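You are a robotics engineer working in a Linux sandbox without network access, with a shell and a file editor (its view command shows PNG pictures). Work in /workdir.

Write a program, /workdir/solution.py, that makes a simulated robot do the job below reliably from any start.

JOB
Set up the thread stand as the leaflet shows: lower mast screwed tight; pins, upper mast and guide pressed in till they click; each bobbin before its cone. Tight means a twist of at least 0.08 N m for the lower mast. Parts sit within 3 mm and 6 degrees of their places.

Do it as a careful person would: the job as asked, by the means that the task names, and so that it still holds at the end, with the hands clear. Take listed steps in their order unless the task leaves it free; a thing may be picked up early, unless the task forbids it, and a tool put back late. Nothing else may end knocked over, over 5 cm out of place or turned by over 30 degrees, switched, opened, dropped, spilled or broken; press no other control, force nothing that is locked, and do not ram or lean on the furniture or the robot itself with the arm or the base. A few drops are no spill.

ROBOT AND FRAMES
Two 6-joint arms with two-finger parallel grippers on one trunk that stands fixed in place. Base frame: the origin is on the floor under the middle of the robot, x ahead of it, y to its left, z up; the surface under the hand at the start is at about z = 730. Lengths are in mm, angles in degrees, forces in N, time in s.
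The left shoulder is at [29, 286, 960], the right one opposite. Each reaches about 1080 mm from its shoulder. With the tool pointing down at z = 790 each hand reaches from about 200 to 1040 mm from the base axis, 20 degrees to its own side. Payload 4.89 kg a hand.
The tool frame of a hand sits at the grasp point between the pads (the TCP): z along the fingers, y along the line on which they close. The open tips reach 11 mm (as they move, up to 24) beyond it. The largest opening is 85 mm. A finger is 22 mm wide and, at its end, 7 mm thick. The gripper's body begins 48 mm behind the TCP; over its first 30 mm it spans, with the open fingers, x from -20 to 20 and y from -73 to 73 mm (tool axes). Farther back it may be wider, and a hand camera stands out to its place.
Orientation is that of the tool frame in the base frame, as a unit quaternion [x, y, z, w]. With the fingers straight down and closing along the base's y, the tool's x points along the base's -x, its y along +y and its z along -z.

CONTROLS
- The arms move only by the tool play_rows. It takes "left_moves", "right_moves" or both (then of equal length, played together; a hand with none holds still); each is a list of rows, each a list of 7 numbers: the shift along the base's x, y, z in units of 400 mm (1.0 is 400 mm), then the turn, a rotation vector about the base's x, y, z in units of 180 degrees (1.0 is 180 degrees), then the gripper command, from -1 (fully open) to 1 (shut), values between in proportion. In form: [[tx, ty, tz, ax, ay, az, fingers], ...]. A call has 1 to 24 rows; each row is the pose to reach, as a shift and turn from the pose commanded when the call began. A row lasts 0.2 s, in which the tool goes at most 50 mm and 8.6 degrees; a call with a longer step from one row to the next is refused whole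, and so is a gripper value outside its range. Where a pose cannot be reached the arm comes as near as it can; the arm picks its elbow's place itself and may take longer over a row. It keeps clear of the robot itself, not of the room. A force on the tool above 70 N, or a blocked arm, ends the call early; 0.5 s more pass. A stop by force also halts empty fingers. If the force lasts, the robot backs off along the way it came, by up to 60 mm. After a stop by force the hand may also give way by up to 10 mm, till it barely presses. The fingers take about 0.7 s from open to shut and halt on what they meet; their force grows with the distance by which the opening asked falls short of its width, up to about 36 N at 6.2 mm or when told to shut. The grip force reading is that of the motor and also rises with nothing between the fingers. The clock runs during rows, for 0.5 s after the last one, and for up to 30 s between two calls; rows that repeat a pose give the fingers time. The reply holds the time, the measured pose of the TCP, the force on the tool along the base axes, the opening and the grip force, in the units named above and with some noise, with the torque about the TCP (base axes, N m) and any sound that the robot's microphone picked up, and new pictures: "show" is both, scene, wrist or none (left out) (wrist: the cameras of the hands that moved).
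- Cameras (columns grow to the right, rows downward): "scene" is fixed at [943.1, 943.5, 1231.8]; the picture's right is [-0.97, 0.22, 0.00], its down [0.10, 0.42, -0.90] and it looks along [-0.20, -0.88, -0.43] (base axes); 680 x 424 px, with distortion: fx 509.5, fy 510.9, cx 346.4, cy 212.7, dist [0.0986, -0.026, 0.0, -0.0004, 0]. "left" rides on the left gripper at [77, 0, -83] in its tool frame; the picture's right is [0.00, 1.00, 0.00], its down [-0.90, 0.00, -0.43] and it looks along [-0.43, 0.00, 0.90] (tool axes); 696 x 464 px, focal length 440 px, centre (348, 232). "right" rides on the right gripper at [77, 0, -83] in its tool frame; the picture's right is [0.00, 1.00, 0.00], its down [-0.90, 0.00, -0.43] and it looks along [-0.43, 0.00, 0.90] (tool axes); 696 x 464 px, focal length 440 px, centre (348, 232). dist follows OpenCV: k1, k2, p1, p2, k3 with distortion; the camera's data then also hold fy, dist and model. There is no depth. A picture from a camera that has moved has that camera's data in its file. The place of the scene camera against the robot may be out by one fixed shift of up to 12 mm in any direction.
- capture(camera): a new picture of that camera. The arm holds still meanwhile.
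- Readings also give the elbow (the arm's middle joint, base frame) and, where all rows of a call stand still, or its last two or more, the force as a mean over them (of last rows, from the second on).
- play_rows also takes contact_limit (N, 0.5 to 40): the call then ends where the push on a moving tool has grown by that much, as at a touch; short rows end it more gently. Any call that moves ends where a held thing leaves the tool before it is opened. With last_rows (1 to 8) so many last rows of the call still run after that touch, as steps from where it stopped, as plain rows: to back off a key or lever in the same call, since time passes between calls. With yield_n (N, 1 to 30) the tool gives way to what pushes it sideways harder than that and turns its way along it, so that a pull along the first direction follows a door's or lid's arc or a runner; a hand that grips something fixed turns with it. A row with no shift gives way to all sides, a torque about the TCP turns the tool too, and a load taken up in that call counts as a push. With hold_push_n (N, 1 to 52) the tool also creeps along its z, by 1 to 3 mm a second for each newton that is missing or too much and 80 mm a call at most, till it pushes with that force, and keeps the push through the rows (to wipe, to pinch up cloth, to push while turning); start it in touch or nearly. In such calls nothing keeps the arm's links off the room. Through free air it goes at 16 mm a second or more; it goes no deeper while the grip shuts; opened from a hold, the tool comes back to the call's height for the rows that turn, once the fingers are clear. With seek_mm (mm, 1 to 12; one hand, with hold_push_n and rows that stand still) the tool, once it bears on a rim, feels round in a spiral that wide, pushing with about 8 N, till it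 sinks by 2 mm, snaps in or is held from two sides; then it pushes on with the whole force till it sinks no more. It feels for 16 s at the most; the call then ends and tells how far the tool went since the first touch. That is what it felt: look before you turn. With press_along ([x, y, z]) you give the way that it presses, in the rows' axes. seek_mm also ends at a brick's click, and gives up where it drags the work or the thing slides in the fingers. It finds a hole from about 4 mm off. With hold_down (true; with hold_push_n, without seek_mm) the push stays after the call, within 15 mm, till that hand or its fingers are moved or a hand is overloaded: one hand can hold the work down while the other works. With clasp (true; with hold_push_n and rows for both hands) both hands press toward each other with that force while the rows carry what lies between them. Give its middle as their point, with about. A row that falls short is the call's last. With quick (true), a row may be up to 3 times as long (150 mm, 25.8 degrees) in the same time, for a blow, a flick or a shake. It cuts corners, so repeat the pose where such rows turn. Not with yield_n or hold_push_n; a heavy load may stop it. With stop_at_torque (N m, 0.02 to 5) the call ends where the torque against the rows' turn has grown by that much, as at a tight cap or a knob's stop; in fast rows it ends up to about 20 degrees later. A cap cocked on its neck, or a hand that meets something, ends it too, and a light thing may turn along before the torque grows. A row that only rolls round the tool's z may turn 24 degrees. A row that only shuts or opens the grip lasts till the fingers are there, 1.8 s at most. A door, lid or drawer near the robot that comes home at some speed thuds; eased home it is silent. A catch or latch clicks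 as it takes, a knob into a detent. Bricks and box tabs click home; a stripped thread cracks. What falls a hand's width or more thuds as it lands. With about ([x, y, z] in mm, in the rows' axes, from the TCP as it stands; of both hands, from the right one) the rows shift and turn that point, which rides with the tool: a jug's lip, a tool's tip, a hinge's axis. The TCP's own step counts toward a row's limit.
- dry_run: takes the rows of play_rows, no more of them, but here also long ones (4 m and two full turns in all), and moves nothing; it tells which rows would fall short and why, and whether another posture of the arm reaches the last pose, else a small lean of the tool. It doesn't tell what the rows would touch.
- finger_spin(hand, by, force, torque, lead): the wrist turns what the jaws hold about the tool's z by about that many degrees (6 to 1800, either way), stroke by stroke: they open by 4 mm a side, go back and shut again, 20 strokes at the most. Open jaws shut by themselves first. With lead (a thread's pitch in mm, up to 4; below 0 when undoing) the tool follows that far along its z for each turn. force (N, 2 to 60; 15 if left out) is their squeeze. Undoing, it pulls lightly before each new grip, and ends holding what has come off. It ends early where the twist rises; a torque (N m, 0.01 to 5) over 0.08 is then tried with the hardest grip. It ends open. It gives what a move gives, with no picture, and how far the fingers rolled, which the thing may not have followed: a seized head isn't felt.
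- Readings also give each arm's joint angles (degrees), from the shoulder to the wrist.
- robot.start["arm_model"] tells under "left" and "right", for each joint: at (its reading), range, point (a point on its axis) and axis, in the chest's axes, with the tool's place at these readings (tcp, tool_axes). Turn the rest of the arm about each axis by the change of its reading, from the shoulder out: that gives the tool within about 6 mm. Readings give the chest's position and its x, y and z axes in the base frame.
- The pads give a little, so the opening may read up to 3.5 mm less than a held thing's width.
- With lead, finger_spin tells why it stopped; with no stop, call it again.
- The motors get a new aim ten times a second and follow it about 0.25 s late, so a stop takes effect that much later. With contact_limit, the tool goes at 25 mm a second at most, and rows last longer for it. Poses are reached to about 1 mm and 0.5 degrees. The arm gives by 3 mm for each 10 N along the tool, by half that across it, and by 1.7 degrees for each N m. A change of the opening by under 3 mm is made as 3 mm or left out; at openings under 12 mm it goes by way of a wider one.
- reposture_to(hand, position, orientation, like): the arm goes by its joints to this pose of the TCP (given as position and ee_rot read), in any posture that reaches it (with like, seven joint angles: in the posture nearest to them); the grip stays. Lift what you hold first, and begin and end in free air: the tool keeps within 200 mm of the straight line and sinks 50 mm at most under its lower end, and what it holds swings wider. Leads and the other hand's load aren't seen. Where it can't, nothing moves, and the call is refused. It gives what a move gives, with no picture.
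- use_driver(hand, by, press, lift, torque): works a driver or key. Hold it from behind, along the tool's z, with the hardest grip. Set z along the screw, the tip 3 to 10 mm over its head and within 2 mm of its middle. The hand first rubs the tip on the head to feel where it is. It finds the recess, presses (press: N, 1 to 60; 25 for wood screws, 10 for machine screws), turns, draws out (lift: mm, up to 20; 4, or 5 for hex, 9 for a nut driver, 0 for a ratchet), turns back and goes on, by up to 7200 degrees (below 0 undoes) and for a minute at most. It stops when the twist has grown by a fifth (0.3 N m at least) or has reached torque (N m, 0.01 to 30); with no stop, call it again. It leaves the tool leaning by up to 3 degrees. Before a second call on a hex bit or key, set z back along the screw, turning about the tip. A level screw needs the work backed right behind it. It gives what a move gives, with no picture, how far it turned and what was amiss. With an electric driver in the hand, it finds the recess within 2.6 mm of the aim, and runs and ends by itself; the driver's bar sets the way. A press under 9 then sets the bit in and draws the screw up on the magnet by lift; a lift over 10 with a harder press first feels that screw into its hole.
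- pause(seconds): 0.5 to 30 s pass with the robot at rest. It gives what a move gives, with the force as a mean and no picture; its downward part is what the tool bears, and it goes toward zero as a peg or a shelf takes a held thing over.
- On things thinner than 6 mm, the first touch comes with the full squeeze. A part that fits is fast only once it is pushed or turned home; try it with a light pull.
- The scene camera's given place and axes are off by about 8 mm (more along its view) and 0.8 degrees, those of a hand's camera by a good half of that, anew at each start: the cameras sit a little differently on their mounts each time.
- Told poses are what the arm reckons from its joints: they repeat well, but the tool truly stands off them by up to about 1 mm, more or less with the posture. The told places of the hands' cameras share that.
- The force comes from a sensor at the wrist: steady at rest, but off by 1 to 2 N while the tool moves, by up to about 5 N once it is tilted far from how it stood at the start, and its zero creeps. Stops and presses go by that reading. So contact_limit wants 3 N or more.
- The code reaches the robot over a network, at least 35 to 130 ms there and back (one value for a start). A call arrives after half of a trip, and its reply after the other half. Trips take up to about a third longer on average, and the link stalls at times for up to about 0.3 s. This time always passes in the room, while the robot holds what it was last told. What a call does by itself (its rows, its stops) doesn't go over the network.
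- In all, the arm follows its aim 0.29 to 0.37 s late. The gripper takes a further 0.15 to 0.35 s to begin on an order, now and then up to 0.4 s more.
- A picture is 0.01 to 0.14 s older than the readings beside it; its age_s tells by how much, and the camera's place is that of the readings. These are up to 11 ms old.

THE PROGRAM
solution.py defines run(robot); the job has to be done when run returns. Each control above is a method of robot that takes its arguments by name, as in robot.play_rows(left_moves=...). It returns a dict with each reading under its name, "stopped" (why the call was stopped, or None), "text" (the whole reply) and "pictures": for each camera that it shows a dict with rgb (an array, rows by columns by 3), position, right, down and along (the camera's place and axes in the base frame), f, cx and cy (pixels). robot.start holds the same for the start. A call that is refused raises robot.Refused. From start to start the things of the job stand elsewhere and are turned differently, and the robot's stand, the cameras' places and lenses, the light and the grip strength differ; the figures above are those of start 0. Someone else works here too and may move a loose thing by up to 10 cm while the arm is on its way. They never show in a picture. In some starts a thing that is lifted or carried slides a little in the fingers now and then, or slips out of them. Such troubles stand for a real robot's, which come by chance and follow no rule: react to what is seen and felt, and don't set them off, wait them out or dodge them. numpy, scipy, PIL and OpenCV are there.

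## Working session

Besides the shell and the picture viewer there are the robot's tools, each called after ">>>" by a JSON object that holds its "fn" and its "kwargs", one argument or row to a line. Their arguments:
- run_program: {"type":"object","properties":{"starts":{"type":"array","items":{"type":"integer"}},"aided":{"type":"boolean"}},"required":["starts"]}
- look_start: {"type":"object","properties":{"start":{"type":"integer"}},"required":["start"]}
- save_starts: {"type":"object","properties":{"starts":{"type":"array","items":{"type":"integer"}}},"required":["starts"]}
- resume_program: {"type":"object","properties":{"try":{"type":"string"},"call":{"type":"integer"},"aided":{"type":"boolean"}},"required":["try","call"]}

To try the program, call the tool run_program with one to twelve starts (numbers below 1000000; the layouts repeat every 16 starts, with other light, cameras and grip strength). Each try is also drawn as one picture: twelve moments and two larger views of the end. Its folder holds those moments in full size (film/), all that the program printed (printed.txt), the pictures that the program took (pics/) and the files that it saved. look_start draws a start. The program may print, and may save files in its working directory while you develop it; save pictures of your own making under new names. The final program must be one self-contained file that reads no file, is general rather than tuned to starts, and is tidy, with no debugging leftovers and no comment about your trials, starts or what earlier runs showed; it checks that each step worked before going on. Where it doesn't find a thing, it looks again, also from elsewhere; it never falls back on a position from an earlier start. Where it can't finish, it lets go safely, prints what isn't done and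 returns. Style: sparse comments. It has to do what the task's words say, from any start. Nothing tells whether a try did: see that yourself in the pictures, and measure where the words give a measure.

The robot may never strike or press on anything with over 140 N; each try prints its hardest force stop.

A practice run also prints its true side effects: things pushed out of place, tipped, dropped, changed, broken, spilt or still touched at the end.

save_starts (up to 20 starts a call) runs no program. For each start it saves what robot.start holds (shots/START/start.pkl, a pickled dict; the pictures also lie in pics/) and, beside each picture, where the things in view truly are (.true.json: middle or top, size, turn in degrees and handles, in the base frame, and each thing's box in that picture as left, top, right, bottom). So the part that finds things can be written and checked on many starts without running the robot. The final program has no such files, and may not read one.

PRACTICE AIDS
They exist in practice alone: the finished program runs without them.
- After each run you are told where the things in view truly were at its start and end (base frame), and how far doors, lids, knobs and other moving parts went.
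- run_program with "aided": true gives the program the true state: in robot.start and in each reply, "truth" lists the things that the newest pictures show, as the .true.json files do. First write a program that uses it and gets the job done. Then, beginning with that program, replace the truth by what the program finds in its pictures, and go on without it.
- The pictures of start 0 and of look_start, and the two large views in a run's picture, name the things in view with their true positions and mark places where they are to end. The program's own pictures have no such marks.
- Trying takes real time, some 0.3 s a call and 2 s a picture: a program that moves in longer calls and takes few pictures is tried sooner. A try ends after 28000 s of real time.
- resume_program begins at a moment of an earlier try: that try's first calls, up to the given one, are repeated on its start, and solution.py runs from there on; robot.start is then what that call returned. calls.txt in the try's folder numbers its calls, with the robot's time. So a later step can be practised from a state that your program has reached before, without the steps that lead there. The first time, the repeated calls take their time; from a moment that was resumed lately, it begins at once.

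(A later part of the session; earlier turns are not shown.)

```bash
cd /workdir; cat src/10_geometry.py src/20_shapes.py src/30_arm.py
```

```text
"""Sets up the thread stand in the leaflet's order, by sight (hand cameras), touch and sound.

Lengths are in mm and angles in degrees. Poses are 4 x 4 matrices. The stand's frame lies on top of
its base, x along the row of pins and y towards the mast. A part's frame lies at its foot, z up.
"""
from dataclasses import dataclass

import cv2
import numpy as np
from numpy.linalg import inv, norm
from scipy.spatial.transform import Rotation

X, Y, Z = np.eye(3)


def unit(v):
    return v / np.maximum(norm(v, axis=-1, keepdims=True), 1e-9)


def pose(place=(0, 0, 0), axes=np.eye(3)):
    T = np.eye(4)
    T[:3, :3], T[:3, 3] = axes, place
    return T


def shift(x=0, y=0, z=0):
    return pose((x, y, z))


def turn(axis, degrees):
    return pose(axes=Rotation.from_rotvec(np.radians(degrees) * np.asarray(axis)).as_matrix())


def moved(T, by):
    return pose(T[:3, 3] + by, T[:3, :3])


def twisted(T, twist):
    """T shifted by twist[:3] and turned about its own origin by twist[3:] (radians)."""
    return pose(T[:3, 3] + twist[:3], Rotation.from_rotvec(twist[3:]).as_matrix() @ T[:3, :3])


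def twist_between(A, B):
    return np.r_[B[:3, 3] - A[:3, 3], Rotation.from_matrix(B[:3, :3] @ A[:3, :3].T).as_rotvec()]


def apply(T, points):
    return np.asarray(points, float) @ T[:3, :3].T + T[:3, 3]


def angle(a, b):
    return np.degrees(np.arctan2(norm(np.cross(a, b)), np.dot(a, b)))


def heading(v):
    return np.degrees(np.arctan2(v[1], v[0]))


def wrap(degrees):
    return (degrees + 180) % 360 - 180


def aligned(T, axis):
    """T turned the shortest way so that its z lies along axis."""
    return twisted(T, np.r_[0, 0, 0, unit(np.cross(T[:3, 2], axis)) * np.radians(angle(T[:3, 2], axis))])


def grid(*axes):
    return np.stack(np.meshgrid(*axes, indexing="ij"), -1).reshape(-1, len(axes)).astype(float)


SPINS = np.array([turn(Z, spin) for spin in range(0, 360, 15)])


# ---------------------------------------------------------------- the parts

class Turned:
    """A body of revolution. profile: (radius, height) from foot to top; rims: the circles that show as edges."""

    def __init__(self, profile, rims=(), place=np.eye(4)):
        self.radii, self.heights = np.array(profile, float).T
        self.rims, self.place, self.back = rims, place, inv(place)
        self.walls = [(a, b) for a, b in zip(profile, profile[1:]) if b[1] > a[1]]
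        self.levels = np.concatenate([np.linspace(a[1] + 0.3, b[1] - 0.3, 4) for a, b in self.walls])

    def hides(self, points, eye):
        """Tries each line of sight at some levels and where it passes nearest to the axis."""
        points = apply(self.back, points)
        ray = apply(self.back, eye) - points + 1e-6
        nearest = -np.sum((points * ray)[:, :2], 1) / np.sum(ray[:, :2] ** 2, 1)
        f = np.clip(np.c_[nearest, (self.levels - points[:, 2:]) / ray[:, 2:]], 0, 1)
        x, y, z = points.T[..., None] + f * ray.T[..., None]
        inside = np.hypot(x, y) < np.interp(z, self.heights, self.radii, 0, 0) - 0.3
        return np.any(inside & (f * norm(ray, axis=1)[:, None] > 0.8), 1)

    def outline(self, eye):
        """Points on the rims and flanks as seen from eye, and the edges' directions there."""
        eye = apply(inv(self.place), eye)
        near = unit(eye * [1, 1, 0] + 1e-6 * X)
        across = np.cross(Z, near)
        points, ways = [np.zeros((0, 3))], [np.zeros((0, 3))]
        for r, z in self.rims:
            t = np.linspace(0, 2 * np.pi, int(np.clip(3 * r, 16, 40)), endpoint=False)[:, None]
            points.append(z * Z + r * (np.cos(t) * near + np.sin(t) * across))
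            ways.append(np.cos(t) * across - np.sin(t) * near)
        for (r0, z0), (r1, z1) in self.walls:
            cos = (r0 + (r1 - r0) * (eye[2] - z0) / (z1 - z0)) / max(eye @ near, 1e-3)
            count = int(min((z1 - z0) * unit(eye - z0 * Z) @ near / 2, 20))
            for side in (-1, 1) if count > 1 and abs(cos) < 0.9 else ():
                out = cos * near + side * np.sqrt(1 - cos ** 2) * across
                way = (z1 - z0) * Z + (r1 - r0) * out
                points.append(z0 * Z + r0 * out + np.linspace(0, 1, count + 2)[1:-1, None] * way)
                ways.append(np.tile(unit(way), (count, 1)))
        return apply(self.place, np.vstack(points)), np.vstack(ways) @ self.place[:3, :3].T

    def solids(self):
        for (r0, z0), (r1, z1) in self.walls:
            cuts = np.linspace(0, 1, 1 + max(1, int(np.ceil(abs(r1 - r0) / 2.5))))
            for f0, f1 in zip(cuts, cuts[1:]):
                r = max(r0 + f0 * (r1 - r0), r0 + f1 * (r1 - r0))
                yield self.place @ shift(z=z0 + (f0 + f1) / 2 * (z1 - z0)), (r, 0, (f1 - f0) * (z1 - z0) / 2)


class Lines:
    """Flat rectangles (left, right, front, back) and circles (x, y, radius) in the plane z = 0."""

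    def __init__(self, rectangles=(), circles=(), spacing=6):
        points, ways = [], []
        for x0, x1, y0, y1 in rectangles:
            for way, line in ((X, grid(np.arange(x0 + 12, x1 - 11, spacing), [y0, y1], [0])),
                              (Y, grid([x0, x1], np.arange(y0 + 12, y1 - 11, spacing), [0]))):
                points.append(line)
                ways.append(np.tile(way, (len(line), 1)))
        t = np.linspace(0, 2 * np.pi, 20, endpoint=False)[:, None]
        for x, y, r in circles:
            points.append([x, y, 0] + r * (np.cos(t) * X + np.sin(t) * Y))
            ways.append(np.cos(t) * Y - np.sin(t) * X)
        self.points, self.ways = np.vstack(points), np.vstack(ways)

    def outline(self, eye):
        return self.points, self.ways


class Shape:
    def __init__(self, *pieces):
        self.pieces = pieces
        self.solids = [solid for piece in pieces for solid in piece.solids()]
        balls = []
        for place, (r, _, half) in self.solids:
            ring = [(0, 0)] if r < 8 else [(r - 3) * turn(Z, a)[:2, 0] for a in range(0, 360, 45)]
            for z in np.linspace(-half, half, 2 + int(half / 5)) * max(0, 1 - 3 / half):
                balls += [[*apply(place, [x, y, z]), min(r, 3)] for x, y in ring]
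        self.balls = np.array(balls)
        self.middle = self.balls[:, :3].mean(0)
        self.size = norm(self.balls[:, :3] - self.middle, axis=1).max() + 3
        self.top = pieces[0].heights[-1]

    def balls_at(self, T):
        return np.c_[apply(T, self.balls[:, :3]), self.balls[:, 3]]

    def outline(self, eye):
        points, ways = map(np.vstack, zip(*(piece.outline(eye) for piece in self.pieces)))
        shown = ~np.any([piece.hides(points, eye) for piece in self.pieces], 0)
        return points[shown], ways[shown]


class Sheet:
    """A thin upright or leaning sheet, from its foot's middle along y, as something that only hides."""

    def __init__(self, half_width, length):
        self.half = np.array([half_width, length / 2])
        self.pieces, self.middle, self.size = [self], length / 2 * Y, norm(self.half)

    def hides(self, points, eye):
        crossing = points + (eye - points) * (points[:, 2:] / (points[:, 2:] - eye[2] + 1e-9))
        return (points[:, 2] * eye[2] < 0) & np.all(abs(crossing - self.middle)[:, :2] < self.half, 1)


def in_sight(points, eye, things):
    """Which of the points none of the things (shape, pose) hides."""
    shown, rays = np.ones(len(points), bool), unit(points - eye)
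    for shape, T in things:
        if len(points) and norm(np.cross(rays, apply(T, shape.middle) - eye), axis=1).min() < shape.size:
            back = inv(T)
            for piece in shape.pieces:
                shown &= ~piece.hides(apply(back, points), apply(back, eye))
    return shown


def solids_of(things):
    return [(T @ place, half) for shape, T in things for place, half in shape.solids]


def box(x0, x1, y0, y1, z0, z1, frame=np.eye(4)):
    """A solid is a pose and half sizes; a half size of zero in y makes it a cylinder."""
    return frame @ shift((x0 + x1) / 2, (y0 + y1) / 2, (z0 + z1) / 2), ((x1 - x0) / 2, (y1 - y0) / 2, (z1 - z0) / 2)


ROW, STUD_Y, PEG_Y = (-80, 0, 80), 54, -52
BASE_HEIGHT, MAT_HEIGHT, TABLE_Z = 16, 8.5, 730
BASE_GILDING = Lines([(-117.5, 117.5, -67.5, 67.5)], [(x, 0, 8.25) for x in ROW])
MAT_EDGES = Lines([(-422, 422, -157, 157)], spacing=12)
STUD = Shape(Turned([(4, 0), (4, 13.5)], [(3.3, 13.5)]))
PEG = Shape(Turned([(2.7, 0), (2.7, 15)], [(2.3, 15)]))
PIN_CUP, MAST_CUP = (Shape(Turned([(11, 0), (11, top)], [(11, 0), (11, top)])) for top in (21.5, 17.7))
LEAFLET, LEAFLET_PLACE = Sheet(213, 302), shift(0, 171, -8) @ turn(X, 60)
RED, CREAM, TEAL = (-0.55, 0.9, -0.18), (0.45, 0.16, -0.25), (0.1, -0.43, -0.15)
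WHITE, BLACK, STEEL, BRASSY = (0.5, 0.12, -0.15), (-0.75, 0.18, -0.15), (0, 0.15, -0.12), (0, 0.17, -0.3)


@dataclass(eq=False)
class Kind:
    name: str
    shape: Shape
    colour: tuple       # log green, log red/green and log blue/green, less those of the mat
    hold: float         # the height on its axis at which it is gripped
    depth: float        # how far the fingertips go beyond that
    lying: float        # its tilt when it lies on its side
    travel: float       # how far it slides from first touch to its seat
    click: float = 0    # the push that snaps it in, if it snaps
    rack: Shape = None  # what it is stored in or on
    thread: float = 0   # how much of the travel is made by screwing

    def __post_init__(self):
        self.stored = Shape(*self.shape.pieces, *self.rack.pieces) if self.rack else self.shape

    @property
    def width(self):
        body = self.shape.pieces[0]
        return 2 * np.interp(self.hold - self.depth, body.heights, body.radii)


@dataclass(eq=False)
class Part:
    kind: Kind
    pose: np.ndarray = None     # None while it is held or missing
    seated: bool = False


@dataclass
class Load:
    part: Part
    inside: np.ndarray          # the part's pose in the tool frame
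    width: float

    @property
    def hold(self):
        """The height on the part's axis that is nearest to the pads."""
        return apply(inv(self.inside), 14 * Z)[2]

    def balls(self):
        return self.part.kind.shape.balls_at(self.inside)


CONE = Shape(Turned([(23, 0), (27.1, 10), (18.5, 86), (17.1, 87.9), (8.6, 88.7), (8.6, 95)], [(27.1, 10), (17.1, 87.9), (8.6, 95), (5.7, 95)]))
BOBBIN = Shape(Turned([(9.75, 0), (9.75, 11.2)], [(9.75, 1), (9.75, 10.9), (4, 10.9)]))
LOWER_MAST = Kind("lower mast", Shape(Turned([(12.7, 0), (12.7, 16), (7, 16), (7, 100)], [(12.7, 0), (12.7, 16), (7, 16), (7, 100), (4.3, 100)])),
                  BRASSY, hold=82, depth=12, lying=93.5, travel=13.5, rack=STUD, thread=4)
PIN = Kind("pin", Shape(Turned([(4, 0), (4, 124.7), (2.7, 126)], [(3.9, 0.5), (4, 124.7), (2.7, 126)])),
           STEEL, hold=112, depth=10, lying=90, travel=12, click=21, rack=PIN_CUP)
HOLDER = Kind("cone holder", Shape(Turned([(24.2, 0), (24.2, 3), (15, 3), (11.5, 39.7)], [(24.2, 0), (24.2, 3), (4.1, 39.7)])),
              WHITE, hold=30, depth=8, lying=109, travel=114)
CONES = [Kind(f"{name} cone", CONE, colour, hold=70, depth=12, lying=97, travel=110)
         for name, colour in (("red", RED), ("cream", CREAM), ("teal", TEAL))]
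CAP = Kind("cap", Shape(Turned([(13.9, 0), (13.9, 2.3), (8.4, 2.3), (8.4, 18.7), (4, 21)], [(13.9, 0), (13.9, 2.3), (8.4, 18.7)])),
           BLACK, hold=12, depth=6, lying=109, travel=15)
BOBBINS = [Kind(f"{name} bobbin", BOBBIN, colour, hold=6, depth=3.5, lying=90, travel=15)
           for name, colour in (("red", RED), ("cream", CREAM), ("teal", TEAL))]
UPPER_MAST = Kind("upper mast", Shape(Turned([(3.9, 0), (3.9, 20), (6.9, 20), (6.9, 32), (5, 32), (5, 104), (3.4, 104), (3.4, 115), (2.3, 116)],
                                             [(3.9, 1), (6.9, 20), (6.9, 32), (5, 32), (5, 104), (3.4, 115), (2.3, 116)])),
                  STEEL, hold=90, depth=10, lying=91.4, travel=19, click=24, rack=MAST_CUP)
GUIDE = Kind("guide", Shape(Turned([(8, 0), (8, 16), (4, 18)], [(8, 16)]),
                            Turned([(2, 8), (2, 45)], place=shift(z=2) @ turn(X, 90)),
                            *[Turned([(2, 9), (2, 71)], place=shift(0, -54, 2) @ turn(Y, a)) for a in (90, -90)],
                            *[Turned([(8.6, 0), (8.6, 3.4)], [(8.6, 3.4), (4.2, 3.4)], shift(x, -54)) for x in ROW]),
             (0.3, 0.12, -0.12), hold=11, depth=6, lying=165, travel=12, click=30)

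# The leaflet's steps: what goes where in the stand's frame.
STEPS = [(LOWER_MAST, (0, STUD_Y, 0)),
         *[(PIN, (x, 0, -12)) for x in ROW],
         *[(HOLDER, (x, 0, 0)) for x in ROW],
         *[(cone, (x, 0, 4)) for cone, x in zip(CONES, ROW)],
         *[(CAP, (x, 0, 99)) for x in ROW],
         *[(bobbin, (x, PEG_Y, 0)) for bobbin, x in zip(BOBBINS, ROW)],
         (UPPER_MAST, (0, STUD_Y, 81)),
         (GUIDE, (0, STUD_Y, 185))]


# ---------------------------------------------------------------- the robot

FINGERS_DOWN = turn(Y, 180)
CAMERA = shift(77.1, 0, -82.6) @ turn(Y, -25.4) @ turn(Z, 90)
WIDEST, PAD_HALF = 85, 11
UPPER_ARM, FOREARM, WRIST_ASIDE, WRIST_LINK, WRIST_TO_TCP = 425, 392, 134, 100, 242
SHOULDERS = {"left": np.array([60., 420, 960]), "right": np.array([60., -420, 960])}
ROW_MM, ROW_DEGREES, CALL_ROWS = 42, 8, 24
GIVE = 0.53                   # mm for each newton
STAND_OFF, SPARE = 70, 16     # how far back the hand takes its last look, and how much wider than a part it opens


class Lost(Exception):
    """A step went wrong in a way that a fresh look may mend."""


def tool_turn(yaw, tilt):
    """Fingers down, then tilted forward (the camera sinks), then turned about the vertical."""
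    return turn(Z, yaw) @ turn(Y, -tilt) @ FINGERS_DOWN


def fingertip(opening):
    """How far the tips stand beyond the TCP: they swing on 57 mm links."""
    return 24 - 57.15 * (1 - np.cos(np.arcsin(opening / 114.3 - 0.103)))


def hand_balls(opening):
    """Balls (x, y, z, radius) in the tool frame that fill the gripper and its camera."""
    y, z = opening / 2, fingertip(opening)
    finger = np.vstack([
        grid([-11, 0, 11], [y, y + 6.5], [z], [0]),
        grid([-7.5, 0, 7.5], [y + 3.5], z - np.arange(4, 36, 6), [3.5]),
        grid([-4, 4], [y + 7], z - np.arange(15, 46, 8), [6]),
        *[grid([-7, 7], [(1 - f) * (y + 23) + f * (y / 10 + 60)], [(1 - f) * (z - 48) - f * 70], [10]) for f in (0, 0.33, 0.67, 1)],
        grid([-13, 0, 13], [y / 2 + 9], [z / 2 - 50], [7]),
        grid([-14, -7, 0, 7, 14], [0, 10, 20], [-54], [6]),
        grid([0], [8, 25], [-68, -86], [21]),
        grid([0], [48], [-74], [14]),
    ])
    flange = np.c_[31 * SPINS[::2, :2, 0], np.tile([-109, 8], (12, 1))]
    trunk = grid([0], [0], [-130, -155, -185, -215], [42])
    socket = grid([-38, -50], [-8, 8], [-87, -100, -113], [8])
    camera = [[45, 0, -117, 8], [56, 0, -112, 8], [66, 0, -107, 8], [85, 0, -97, 21]]
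    return np.vstack([finger, finger * [1, -1, 1, 1], flange, trunk, socket, camera])


def posture(side, poses):
    """For tool poses (n, 4, 4): how near each is to the arm's limits (1 or more: beyond them), the last
    joint's angle, balls (n, k, 4) that fill the wrist and forearm, and the upper arm's ends (n, 2, 3)."""
    mirror = np.array([1, 1 if side == "left" else -1, 1])
    tcp, x, z = (poses[:, :3, 3] - SHOULDERS[side]) * mirror, poses[:, :3, 0] * mirror, poses[:, :3, 2] * mirror
    wrist = tcp - WRIST_TO_TCP * z
    pan = np.arctan2(wrist[:, 1], wrist[:, 0]) + np.arcsin(np.minimum(WRIST_ASIDE / norm(wrist[:, :2], axis=1), 1))
    out = np.c_[np.cos(pan), np.sin(pan), 0 * pan]
    aside = np.cross(Z, out)
    link = unit(np.cross(z, aside))
    end = wrist - WRIST_LINK * link + WRIST_ASIDE * aside
    ahead, span = np.sum(end * out, 1), norm(end, axis=1)
    bend = np.arccos(np.clip((span ** 2 - UPPER_ARM ** 2 - FOREARM ** 2) / (2 * UPPER_ARM * FOREARM), -1, 1))
    lift = np.arctan2(ahead, end[:, 2]) - np.arctan2(FOREARM * np.sin(bend), UPPER_ARM + FOREARM * np.cos(bend))
    roll = np.degrees(np.arctan2(np.sum(np.cross(link, x) * z, 1), -np.sum(link * x, 1)))
    strain = np.max([(span - 740) / 72, (198 - span) / 50, (260 - ahead) / 170, (abs(roll) - 150) / 21,
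                     (abs(np.sum(z * aside, 1)) - 0.7) / 0.23, 0 * span], axis=0)
    elbow = UPPER_ARM * (np.sin(lift)[:, None] * out + np.cos(lift)[:, None] * Z)
    middles = [wrist, wrist + 30 * link, end - WRIST_ASIDE * aside, end - 65 * aside, end, end + 30 * aside]
    middles += [end + f * (elbow - end) for f in (0.2, 0.4, 0.6)]
    middles = np.stack(middles, 1) * mirror + SHOULDERS[side]
    upper = np.stack([-WRIST_ASIDE * aside, elbow - WRIST_ASIDE * aside], 1) * mirror + SHOULDERS[side]
    return strain, roll, np.concatenate([middles, np.full(middles.shape[:2] + (1,), 52.)], 2), upper


def line(start, goal, extra_turn=0):
    """Closely spaced poses from start to goal; extra_turn sends the hand the other way round."""
    yaw = wrap(2 * np.degrees(np.arctan2(*Rotation.from_matrix(goal[:3, :3] @ start[:3, :3].T).as_quat()[2:])))
    rest = twist_between(start, pose(goal[:3, 3], turn(Z, -yaw)[:3, :3] @ goal[:3, :3]))
    yaw = np.radians(yaw + extra_turn)
    f = np.linspace(0, 1, 2 + int(max(norm(rest[:3]) / 10, np.hypot(yaw, norm(rest[3:])) / 0.06)))[:, None]
    poses = np.tile(start, (len(f), 1, 1))
    poses[:, :3, :3] = (Rotation.from_rotvec(f * yaw * Z) * Rotation.from_rotvec(f * rest[3:])).as_matrix() @ start[:3, :3]
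    poses[:, :3, 3] += f * rest[:3]
    return poses


def paced(path, step):
    """Poses for rows along a path (its start left out), easing in and out."""
    twists = [twist_between(A, B) for A, B in zip(path, path[1:])]
    effort = np.cumsum([0] + [max(norm(t[:3]) / step, np.degrees(norm(t[3:])) / ROW_DEGREES, 1e-6) for t in twists])
    pace = np.ones(int(np.ceil(effort[-1])))
    if len(pace) > 2:
        pace = np.r_[0.5, pace[1:], 0.5]
    spots = np.interp(np.cumsum(pace)[:-1] / pace.sum() * effort[-1], effort, np.arange(len(path)))
    return [twisted(path[int(s)], s % 1 * twists[int(s)]) for s in spots] + [path[-1]]


class Hand:
    def __init__(self, robot, side):
        self.robot, self.side = robot, side
        self.mount = np.eye(4)      # the camera's true pose in its told one
        self.bias = np.zeros(6)     # the tool's pose by the last picture, less that by the readings
        self.calibrated = self.clicked = False
        self.load = None
        self.fingers = WIDEST
        self.note(robot.start)

    def note(self, reply, aim=None):
        """Takes in a reply. pose is where the tool is; aim is where it is told to be, and lies beyond in a push."""
        self.reply = reply
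        self.clicked |= any(line.startswith("heard") and ("snap" in line or "click" in line) for line in reply["text"].splitlines())
        self.opening = reply[self.side + "_opening"]
        self.pose = twisted(pose(reply[self.side + "_position"], Rotation.from_quat(reply[self.side + "_ee_rot"]).as_matrix()), self.bias)
        self.stopped = reply["stopped"] or ("out of reach" if "out of reach" in reply["text"] else None)
        self.aim = self.pose if aim is None or self.stopped else aim
        return reply

    def play(self, poses, **options):
        """Plays the poses as rows. Returns why they were stopped, or None."""
        for first in range(0, len(poses), CALL_ROWS):
            chunk = poses[first:first + CALL_ROWS]
            rows = [[*(twist_between(self.aim, T) / np.repeat([400, np.pi], 3)).tolist(), 1 - 2 * self.fingers / WIDEST] for T in chunk]
            try:
                self.note(self.robot.play_rows(**{self.side + "_moves": rows}, **options), None if "hold_push_n" in options else chunk[-1])
            except self.robot.Refused as refusal:
                raise Lost(f"a move was refused: {refusal}")
            if self.load and self.opening < self.load.width - 5:
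                self.load = None
                raise Lost("it slipped out of the fingers")
            if self.stopped:
                break
        return self.stopped

    def follow(self, poses):
        """Moves through free air and lets the arm settle. If it meets something, it goes back a little."""
        trail = [self.aim] + poses
        stopped = self.play(poses + poses[-1:])
        if stopped:
            here = np.argmin([norm(twist_between(T, self.pose) * np.repeat([1, 200], 3)) for T in trail])
            self.play(paced(line(self.aim, trail[max(here - 2, 0)]), 15))
        if stopped or norm(self.pose[:3, 3] - poses[-1][:3, 3]) > 6:
            raise Lost(f"the {self.side} arm fell short of its pose ({stopped})")

    def move(self, goal, step=15):
        self.follow(paced(line(self.aim, goal), step))

    def feel(self, by, force, step=2.5, first=0):
        """Shifts the aim slowly by this much, after a first small jump. True if the tool met something on the way."""
        poses = paced(line(moved(self.aim, first), moved(self.aim, first + by)), step)
        return bool(self.play(poses + poses[-1:], contact_limit=force))

    def push_down(self, way, force):
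        """Lowers the tool by way and on, so that it pushes with this force on what stops it there or before."""
        self.feel((self.pose[2, 3] - self.aim[2, 3] - way - GIVE * force - 1) * Z, force, 1.5 if way < 20 else 5)

    def relax(self):
        if norm(self.aim[:3, 3] - self.pose[:3, 3]) > 2:
            self.play([moved(self.aim, self.pose[:3, 3] - self.aim[:3, 3])])

    def set_fingers(self, opening):
        self.fingers = float(min(opening, WIDEST))
        if opening:
            self.load = None
        if abs(self.fingers - self.opening) > 3:
            self.play([self.aim])

    def back_off(self):
        self.relax()
        if self.fingers < 1 < self.opening:
            self.set_fingers(self.opening + SPARE)
        self.move(self.aim @ shift(z=-STAND_OFF), 12)

    def load_pose(self):
        return self.pose @ self.load.inside

    def balls(self, poses, opening=None, load=None):
        """Balls (n, k, 4) that fill hand, load and forearm at these poses."""
        own = hand_balls(max(self.opening, self.fingers) if opening is None else opening)
        if load is not None:
            own = np.vstack([own, load])
        middles = np.einsum("nij,kj->nki", poses[:, :3, :3], own[:, :3]) + poses[:, None, :3, 3]
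        radii = np.broadcast_to(own[:, 3:], middles.shape[:2] + (1,))
        return np.concatenate([np.concatenate([middles, radii], 2), posture(self.side, poses)[2]], 1)

    def solids(self, T):
        """What the other arm must keep clear of when this one's tool is at T."""
        shoulder, elbow = posture(self.side, T[None])[3][0]
        upper = aligned(pose((shoulder + elbow) / 2), elbow - shoulder), (75, 0, UPPER_ARM / 2 + 75)
        return [upper] + [(pose(b[:3]), (b[3] + 15, 0, b[3] + 15)) for b in self.balls(T[None])[0] if b[3] > 20]

    def snap(self):
        view = View(self.robot.capture(camera=self.side)["pictures"][self.side], self)
        self.bias += twist_between(self.pose, view.tool)
        self.pose = self.aim = view.tool
        return view
```

```bash
cd /workdir; cat src/40_room.py src/50_vision.py
```

```text
# ---------------------------------------------------------------- keeping clear

def clearance(balls, solids):
    """For balls (n, k, 4): the least gap to the solids, one figure for each of the n."""
    gap = np.full(balls.shape[:2], 60.)
    for place, (hx, hy, hz) in solids:
        reach = np.abs(place[:3, :3]) @ [hx, hy or hx, hz] + 30
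        near = np.all(np.abs(balls[..., :3] - place[:3, 3]) < reach + balls[..., 3:], 2)
        p = np.abs((balls[near, :3] - place[:3, 3]) @ place[:3, :3])
        q = p - [hx, hy, hz] if hy else np.c_[norm(p[:, :2], axis=1) - hx, p[:, 2] - hz]
        gap[near] = np.minimum(gap[near], norm(np.maximum(q, 0), axis=1) + np.minimum(q.max(1), 0) - balls[near, 3])
    return gap.min(1)


def furniture(mat):
    """The robot's own mount, the walls, and the leaflet that stands behind the mat."""
    solids = [box(-200, 170, -590, 590, 700, 802)] + [(pose(shoulder - 40 * Z), (85, 0, 125)) for shoulder in SHOULDERS.values()]
    solids += [box(-2000, 2000, 500, 900, -100, 1500, mat), box(1400, 1800, -2000, 2000, -100, 1500, mat)]
    return solids + [box(-195, 195, 250, 400, -20, 110, mat), box(-213, 213, 0, 302, -25, 2, mat @ LEAFLET_PLACE)]


def lifted(hand, T, height):
    """T raised to this height, and drawn in towards the shoulder if the arm could not reach it there."""
    T = moved(T, max(0, height - T[2, 3]) * Z)
    inward = unit((SHOULDERS[hand.side] - T[:3, 3]) * [1, 1, 0])
    options = np.array([moved(T, d * inward) for d in (0, 20, 40, 70, 100, 150, -40, -80)])
    return options[np.argmin(np.maximum(posture(hand.side, options)[0], 0.8))]


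def swung(hand, path, drawn_in):
    """The path bent so that the wrist swings round the shoulder, drawn in by so much half way."""
    wrist = (path[:, :2, 3] - WRIST_TO_TCP * path[:, :2, 2] - SHOULDERS[hand.side][:2]) @ [1, 1j]
    f = np.linspace(0, 1, len(path))
    radius = abs(wrist[0]) * (1 - f) + abs(wrist[-1]) * f - drawn_in * np.sin(np.pi * f)
    bent = radius * np.exp(1j * (np.angle(wrist[0]) * (1 - f) + np.angle(wrist[-1]) * f)) - wrist
    path = path.copy()
    path[:, :2, 3] += np.c_[bent.real, bent.imag]
    return path


def route(hand, goal, solids, lowest):
    """The lowest free way to goal (up, across, down) as poses for rows."""
    load = None if hand.load is None else hand.load.balls()

    def gaps(poses):
        return clearance(hand.balls(np.array(poses), load=load), solids)

    def workable(path):
        strain, roll, *_ = posture(hand.side, path)
        return strain.max() < max(1, strain[0] + 0.02) and np.abs(np.diff(roll)).max() < 40

    start_gap, goal_gap = gaps([hand.aim, goal])
    low = max(lowest, min(hand.aim[2, 3], goal[2, 3]))
    for margin in (20, 8, 2):
        for height in np.arange(low, 1180, 25):
            a, b = lifted(hand, hand.aim, height), lifted(hand, goal, height)
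            straight = [line(a, b, extra) for extra in (0, 360, -360)]
            for across in filter(workable, straight + [swung(hand, p, d) for d in (0, 90, -70) for p in straight]):
                legs = [line(hand.aim, a), across, line(b, goal)]
                path = np.concatenate(legs)
                away = norm(path[:, None, :3, 3] - [hand.aim[:3, 3], goal[:3, 3]], axis=2)
                wanted = np.minimum(margin, np.min([start_gap - 2, goal_gap - 2] + away * 0.08, 1))
                if workable(path) and np.all(gaps(path) >= wanted):
                    legs = [paced(leg, 30 if hand.load else ROW_MM) for leg in legs if np.ptp(leg, axis=0).max() > 1e-6]
                    return [T for leg in legs for T in leg + leg[-1:]] or [goal]
    raise Lost(f"no free way for the {hand.side} hand")


def viewpoints(hand, point, distance, solids, yaw=None, tilt=-15):
    """Free tool poses that have point in view, those first that come nearest to this yaw and tilt."""
    options = grid(np.arange(-180, 180, 15), [-28, -15, 0, 15, 30, 45], [0.8, 1, 1.25])
    poses = np.array([tool_turn((yaw or 0) + dy, t) for dy, t, _ in options])
    sight = CAMERA[:3, :3] @ unit(np.array([0, -0.1, 1]))
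    poses[:, :3, 3] = point - distance * options[:, 2:] * (poses[:, :3, :3] @ sight) - poses[:, :3, :3] @ CAMERA[:3, 3]
    strain, roll, *_ = posture(hand.side, poses)
    turning = abs(roll - posture(hand.side, hand.aim[None])[1]) / 150 if yaw is None else abs(options[:, 0]) / 60
    cost = turning + abs(options[:, 1] - tilt) / 15 + 5 * abs(options[:, 2] - 1) + strain
    poses = poses[[i for i in np.argsort(cost) if strain[i] < 0.85][:120]]
    return poses[clearance(hand.balls(poses, WIDEST), solids) > 20] if len(poses) else poses


def grips(kind):
    """Ways to hold a part, the plainest first: a cost, and the tool's poses in the part's frame all round its axis."""
    options = [(abs(tilt - 2) / 20 + less / 4 + lower / 12, tilt, kind.depth - less, kind.hold - lower)
               for tilt in (*range(-60, 61, 10), -75, 75, -90) for less in (0, 2, 4, 7, 10, 12, 14)
               if kind.depth - less > (-4.5 if kind.rack or abs(tilt) < 45 else 1.5)
               for lower in ((0, 22, 44) if kind.rack and abs(tilt) > 55 else (0,))]
    for cost, tilt, depth, hold in sorted(options):
        yield cost, SPINS @ shift(z=hold) @ tool_turn(0, tilt) @ shift(z=depth - fingertip(kind.width))


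def stance(hand, kind, place, grasps, rise, ground, solids):
    """For each grasp on a part at place: how awkward it is to come in, and to lift the part by rise (inf: not at all)."""
    tools = place @ grasps
    poses = np.array([tools @ shift(z=-d) for d in np.linspace(0, STAND_OFF, 4)] + [shift(z=h) @ tools for h in (rise / 2, rise + 10)])
    strain = posture(hand.side, poses.reshape(-1, 4, 4))[0].reshape(len(poses), -1).max(0)
    cost = np.where(strain < 0.9, 2 * strain ** 2, np.inf)
    for opening, margin in ((kind.width + 8, -1.5), (kind.width + SPARE, 1.5)):
        if len(fine := np.flatnonzero(np.isfinite(cost))):
            balls = hand.balls(tools[fine], opening)
            cost[fine[(clearance(balls, ground) < 1.5) | (clearance(balls, solids_of([(kind.shape, place)])) < margin)]] = np.inf
    if len(fine := np.flatnonzero(np.isfinite(cost))):
        gap = clearance(hand.balls(poses[:, fine].reshape(-1, 4, 4), kind.width + SPARE), solids).reshape(len(poses), -1).min(0)
        cost[fine] += np.interp(gap, (2.5, 4, 6, 9, 16), (5, 3, 1.4, 0.6, 0), left=np.inf)
    return cost


# ---------------------------------------------------------------- seeing

class View:
    def __init__(self, picture, hand):
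        self.picture, self.hand, self.opening = picture, hand, hand.opening
        axes = Rotation.from_matrix(np.c_[picture["right"], picture["down"], picture["along"]]).as_matrix()
        self.told = pose(picture["position"], axes)
        self.tool = self.told @ inv(CAMERA)
        self.lens = np.array([[picture["f"], 0, picture["cx"]], [0, picture["f"], picture["cy"]], [0, 0, 1]])
        self.maps = {}

    @property
    def camera(self):
        return self.told @ self.hand.mount

    def project(self, points):
        camera = self.camera
        q = (points - camera[:3, 3]) @ camera[:3, :3]
        return np.clip(q[..., :2] / np.maximum(q[..., 2:], 1), -1.5, 1.5) * self.lens[0, 0] + self.lens[:2, 2]

    def map(self, name):
        if name not in self.maps:
            self.maps[name] = self.unhidden(name == "around load") if name in ("open", "around load") else self.filtered(name)
        return self.maps[name]

    def read(self, name, pixels):
        flat = np.float32(pixels).reshape(-1, pixels.shape[-2], 2)
        values = cv2.remap(self.map(name), flat, None, cv2.INTER_LINEAR)
        return values.reshape(pixels.shape[:-1] + values.shape[2:])

    def sees(self, points):
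        return self.read("open", self.project(points)) > 0.9

    def colour(self, points):
        r, g, b = np.log(self.read("tone", self.project(points)) ** 2 + 2).T
        return np.median([g, r - g, b - g], 1)

    def unhidden(self, holding):
        """1 where the fingers don't hide the scene."""
        mask = np.zeros(self.picture["rgb"].shape[:2], np.float32)
        mask[4:-4, 4:-4] = 1
        y, z = self.opening / 2, fingertip(self.opening)
        back = 6 if holding else -12
        for block in (grid([back, 12], [y - 0.5, y + 14], [z + 1, z - 50]),
                      grid([back, 14], [y + 6, y + 36], [z - 38, z - 60]),
                      np.r_[grid([back * 1.7, 20], [y + 14], [z - 34]), grid([back * 1.7, 20], [y / 2 + 4], [-60])]):
            for side in (-1, 1):
                corners = self.project(apply(self.tool, block * [1, side, 1]))
                cv2.fillConvexPoly(mask, cv2.convexHull(np.int32(corners)), 0)
        return mask

    def filtered(self, name):
        rgb = cv2.GaussianBlur(np.float32(self.picture["rgb"]), (0, 0), 0.7)
        if name == "tone":
            return np.sqrt(rgb + 4)
        if name == "gilt":
            return cv2.morphologyEx((rgb[..., 0] + rgb[..., 1]) / 2 - rgb[..., 2], cv2.MORPH_TOPHAT, np.ones((11, 11))) / 40
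        r, _, b = cv2.split(np.log(rgb + 6))
        lit = np.clip((b - np.median(b) + 0.3) / 0.5, 0, 1)
        warm, cool = np.percentile((b - r)[lit > 0.5], (25, 96))
        return lit * np.clip((b - r - warm) / max(cool - warm, 0.3), 0, 1)


def match_edges(view, shape, T, reach, held, screens):
    """Looks across each edge of the shape at pose T for the picture's edge (for the gilding: its line).
    Returns the points, the pixels a millimetre's move of each would make, the misses in pixels and the strengths."""
    camera = view.camera
    points, ways = shape.outline(apply(inv(T), camera[:3, 3]))
    points, ways = apply(T, points), ways @ T[:3, :3].T
    pixels = view.project(points)
    keep = (view.read("around load" if held else "open", pixels) > 0.9) & in_sight(points, camera[:3, 3], screens)
    points, ways, pixels = points[keep], ways[keep], pixels[keep]
    if not len(points):
        return points, points, np.zeros(0), np.zeros(0)
    along = unit(view.project(points + 0.1 * ways) - pixels)
    across = along[:, ::-1] * [1, -1]
    offsets = np.arange(-reach - 1, reach + 1.1, 0.5)
    probes = pixels[:, None] + offsets[:, None] * across[:, None]
    if shape is BASE_GILDING:
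        signal = sum(view.read("gilt", probes + d * along[:, None]) for d in (-1, 0, 1)) / 3
        signal = (signal[:, :-2] + signal[:, 1:-1] + signal[:, 2:]) / 3
    elif shape is MAT_EDGES:
        blue = view.read("blue", probes)
        signal = 8 * abs(blue[:, 2:] - blue[:, :-2])
    else:
        tone = sum(view.read("tone", probes + d * along[:, None]) for d in (-1, 0, 1)) / 3
        signal = norm(tone[:, 2:] - tone[:, :-2], axis=2) / 0.6
    before, middle, after, offsets = signal[:, :-2], signal[:, 1:-1], signal[:, 2:], offsets[2:-2]
    peaks = np.where((middle >= before) & (middle > after), middle / (middle + 1), 0)
    pick = np.arange(len(points)), np.argmax(peaks * np.exp(-0.5 * (offsets / reach) ** 2), 1)
    bow = np.maximum(2 * middle[pick] - before[pick] - after[pick], 1e-6)
    miss = offsets[pick[1]] + np.clip(0.25 * (after[pick] - before[pick]) / bow, -0.25, 0.25)
    pull = np.stack([np.sum((view.project(points + 0.1 * d) - pixels) * across, 1) for d in (X, Y, Z)], 1) / 0.1
    return points, pull, miss, np.minimum(2 * peaks[pick], 1)


def fit(shape, T, views, leeway, reaches=(5, 4, 3, 2, 2), screens=(), pivot=0, held=False, hand=None):
    """Draws the shape from pose T onto the views' edges. leeway: how far it may be off along and about x, y, z (of the
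    tool if held, else of the base frame), turning at the height pivot. With a hand, its camera's mount is fitted too.
    Returns the pose and the share of its edges that the pictures bear out."""
    frame = views[0].tool[:3, :3] if held else np.eye(3)
    spread = np.r_[leeway[:3], np.radians(leeway[3:])]
    prior = np.zeros((12, 12))
    prior[:6, :6] = np.kron(np.eye(2), frame.T) / spread[:, None]
    prior[6:, 6:] = np.diag(np.repeat([1 / 5, 1 / 0.01] if hand else [1e4, 1e4], 3))
    start = now = T @ shift(z=pivot)
    for reach in reaches:
        rows, misses, strengths = [], [], []
        for view in views:
            points, pull, miss, strength = match_edges(view, shape, now @ shift(z=-pivot), reach, held, screens)
            axes, eye = view.camera[:3, :3], view.camera[:3, 3]
            rows.append(np.c_[pull, np.cross(points - now[:3, 3], pull), -pull @ axes, -np.cross(points - eye, pull) @ axes])
            misses.append(miss)
            strengths.append(strength)
        if sum(map(len, rows)) < 12:
            return T, 0
        rows, misses, strengths = np.vstack(rows), np.concatenate(misses), np.concatenate(strengths)
        back = prior @ np.r_[twist_between(now, start), twist_between(hand.mount, np.eye(4)) if hand else np.zeros(6)]
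        step = np.zeros(12)
        for slack in (reach, reach / 2, reach / 4, reach / 4):
            weights = strengths / (1 + ((misses - rows @ step) / slack) ** 2) / 2
            step = np.linalg.solve(rows.T * weights @ rows + prior.T @ prior, rows.T * weights @ misses + prior.T @ back)
        now = twisted(now, step[:6])
        if hand:
            hand.mount = hand.mount @ twisted(np.eye(4), step[6:])
    return now @ shift(z=-pivot), np.mean(strengths * np.exp(-0.5 * (misses - rows @ step) ** 2))


def best_of(fits):
    return max(fits, key=lambda found: found[1])


class Plan:
    """The views drawn onto level planes over a frame, in square cells; rows run along its y.
    Edges that the earlier plan has too count for less."""
    PAD = 80

    def __init__(self, views, frame, half, cell, earlier=None):
        self.views, self.frame, self.half, self.cell, self.earlier = views, frame, np.array(half), cell, earlier
        self.size = tuple(int(2 * h / cell) + 1 for h in half)
        self.slices = {}

    def place(self, spot):
        return self.frame @ shift(*np.array(spot) * self.cell - self.half)

    def draw(self, view, name, height=0):
        warp = view.lens @ (inv(view.camera) @ self.place((0, 0)) @ shift(z=height))[:3, [0, 1, 3]] * [self.cell, self.cell, 1]
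        return cv2.warpPerspective(view.map(name), warp, self.size, flags=cv2.INTER_LINEAR | cv2.WARP_INVERSE_MAP)

    def match(self, name, level, pattern, reach, yaws):
        """Slides and turns pattern(x, y) over the mean of a map, less level. Returns the best pose."""
        seen = [self.draw(view, "open") for view in self.views]
        plan = sum(s * (np.minimum(self.draw(v, name), 1) - level) for s, v in zip(seen, self.views)) / np.maximum(sum(seen), 1)
        x, y = np.meshgrid(*[np.arange(-(reach // self.cell), reach // self.cell + 1) * self.cell] * 2)
        found = []
        for yaw in yaws:
            c, s = turn(Z, yaw)[:2, 0]
            match = cv2.filter2D(plan, -1, np.float32(pattern(c * x + s * y, c * y - s * x)), borderType=cv2.BORDER_CONSTANT)
            found.append((match.max(), cv2.minMaxLoc(match)[3], yaw))
        _, spot, yaw = max(found)
        return self.place(spot) @ turn(Z, yaw)

    def edges(self, height):
        """The edges on which the views agree at this height, as vectors of twice the gradient's angle."""
        if height not in self.slices:
            total, count = 0, 0.5
            for view in self.views:
                seen, tone = cv2.erode(self.draw(view, "open", height), None), self.draw(view, "tone", height)
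                gx, gy = cv2.Sobel(tone, -1, 1, 0, scale=1 / 8), cv2.Sobel(tone, -1, 0, 1, scale=1 / 8)
                a, b = (gx * gx - gy * gy) @ np.ones(3, np.float32), (gx * gy) @ np.full(3, 2, np.float32)
                total, count = total + np.array([a, b]) * (seen / (cv2.magnitude(a, b) + 0.2)), count + seen
            self.slices[height] = now = np.pad(total / count, ((0, 0), (self.PAD,) * 2, (self.PAD,) * 2))
            if self.earlier:
                now *= 1 - 0.7 * np.clip(np.sum(now * self.earlier.edges(height), 0) / (np.sum(now * now, 0) + 1e-4), 0, 1)
        return self.slices[height]

    def points(self):
        return apply(self.frame, grid(*(np.arange(n) * self.cell - h for n, h in zip(self.size, self.half)), [0]))

    def candidates(self, shape, rests, allowed, count):
        """The poses, each one of the rests slid over the plan, at which the shape's outline from above fits best."""
        best, which = np.zeros(self.size[::-1], np.float32), np.zeros(self.size[::-1], int)
        for k, rest in enumerate(rests):
            score = np.zeros_like(best)
            points, ways = shape.outline(apply(inv(rest), 3000 * Z))
            points, ways = apply(rest, points), ways @ rest[:3, :3].T
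            level = abs(ways[:, 2]) < 0.75
            for (x, y, z), way in zip(points[level], ways[level]):
                i, j = self.PAD + round(y / self.cell), self.PAD + round(x / self.cell)
                a, b = self.edges(4 * round(z / 4))[:, i:i + self.size[1], j:j + self.size[0]]
                twice = 2 * np.arctan2(way[1], way[0])
                cv2.scaleAdd(a, -np.cos(twice) / level.sum(), score, score)
                cv2.scaleAdd(b, -np.sin(twice) / level.sum(), score, score)
            which[score > best], best = k, np.maximum(score, best)
        best *= allowed.reshape(self.size).T
        peaks = np.argwhere((best == cv2.dilate(best, np.ones((11, 11)))) & (best > 0.08))
        peaks = peaks[np.argsort(-best[tuple(peaks.T)])][:count]
        return [self.place((j, i)) @ rests[which[i, j]] for i, j in peaks]


def facing_robot(T):
    """T or T turned half round, whichever has its y point away from the robot."""
    return T if T[:2, 1] @ T[:2, 3] > 0 else T @ turn(Z, 180)


def find_mat(views):
    def pattern(x, y):
        beyond = np.maximum(abs(x) - 422, abs(y) - 157)
        inside, around = beyond < 0, (beyond > 0) & (beyond < 40)
        return inside / inside.sum() - around / around.sum()

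    plan = Plan(views, shift(630, 0, TABLE_Z + MAT_HEIGHT), (560, 1100), 10)
    return facing_robot(plan.match("blue", 0.3, pattern, 540, range(0, 180, 2)))


def find_base(view, mat):
    def pattern(x, y):
        off = np.min([abs(np.maximum(abs(x) - 117.5, abs(y) - 67.5))] + [abs(np.hypot(x - u, y) - 8.25) for u in ROW], 0)
        line, halo = np.exp(-(off / 2.5) ** 2), np.exp(-(off / 9) ** 2)
        return line / line.sum() - halo / halo.sum()

    base = Plan([view], mat @ shift(z=BASE_HEIGHT), (330, 250), 2).match("gilt", 0, pattern, 150, range(-90, 90, 2))
    return fit(BASE_GILDING, base, [view], (10, 10, 10, 1, 1, 3), (8, 6, 4, 3, 2))


def resting(shape, tilt, yaw_step, ground):
    """Poses of a shape with this tilt that touch the height ground, its middle over the origin."""
    T = turn(X, tilt) @ shift(*-shape.middle)
    lowest = min(apply(T @ p.place, np.c_[0 * p.radii, side * p.radii, p.heights])[:, 2].min() for p in shape.pieces for side in (-1, 1))
    return [turn(Z, yaw) @ moved(T, (ground - lowest) * Z) for yaw in range(0, 360, yaw_step)]


def best_views(kind, T, views, screens=(), share=0.55):
    """The nearest six of the views that show at least this share of a part."""
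    body = apply(T, kind.shape.balls[:, :3])
    showing = [view for view in views if view.sees(body).mean() > share
               and np.mean(view.sees(body) & in_sight(body, view.camera[:3, 3], screens)) > share]
    return sorted(showing, key=lambda view: norm(view.camera[:3, 3] - T[:3, 3]))[:6]


def colour_match(kind, T, views, bare):
    """How well the colour at T, against that of the nearest bare points of the mat, suits this kind: 1 if none suits better."""
    bare = bare[np.argsort(norm(bare - T[:3, 3], axis=1))]
    body, colours = apply(T, kind.shape.balls[:, :3]), []
    for view in views:
        own, around = (view.colour(np.vstack([points[view.sees(points)][:300], T[:3, 3]])) for points in (body, bare))
        colours.append(own - around)
    known = [kind.colour] + [other.colour for other, _ in STEPS]
    misfit = np.sum(((np.median(colours, 0) - known) / [0.8, 0.4, 0.5]) ** 2, 1)
    return np.exp(0.25 * (misfit.min() - misfit[0]))
```

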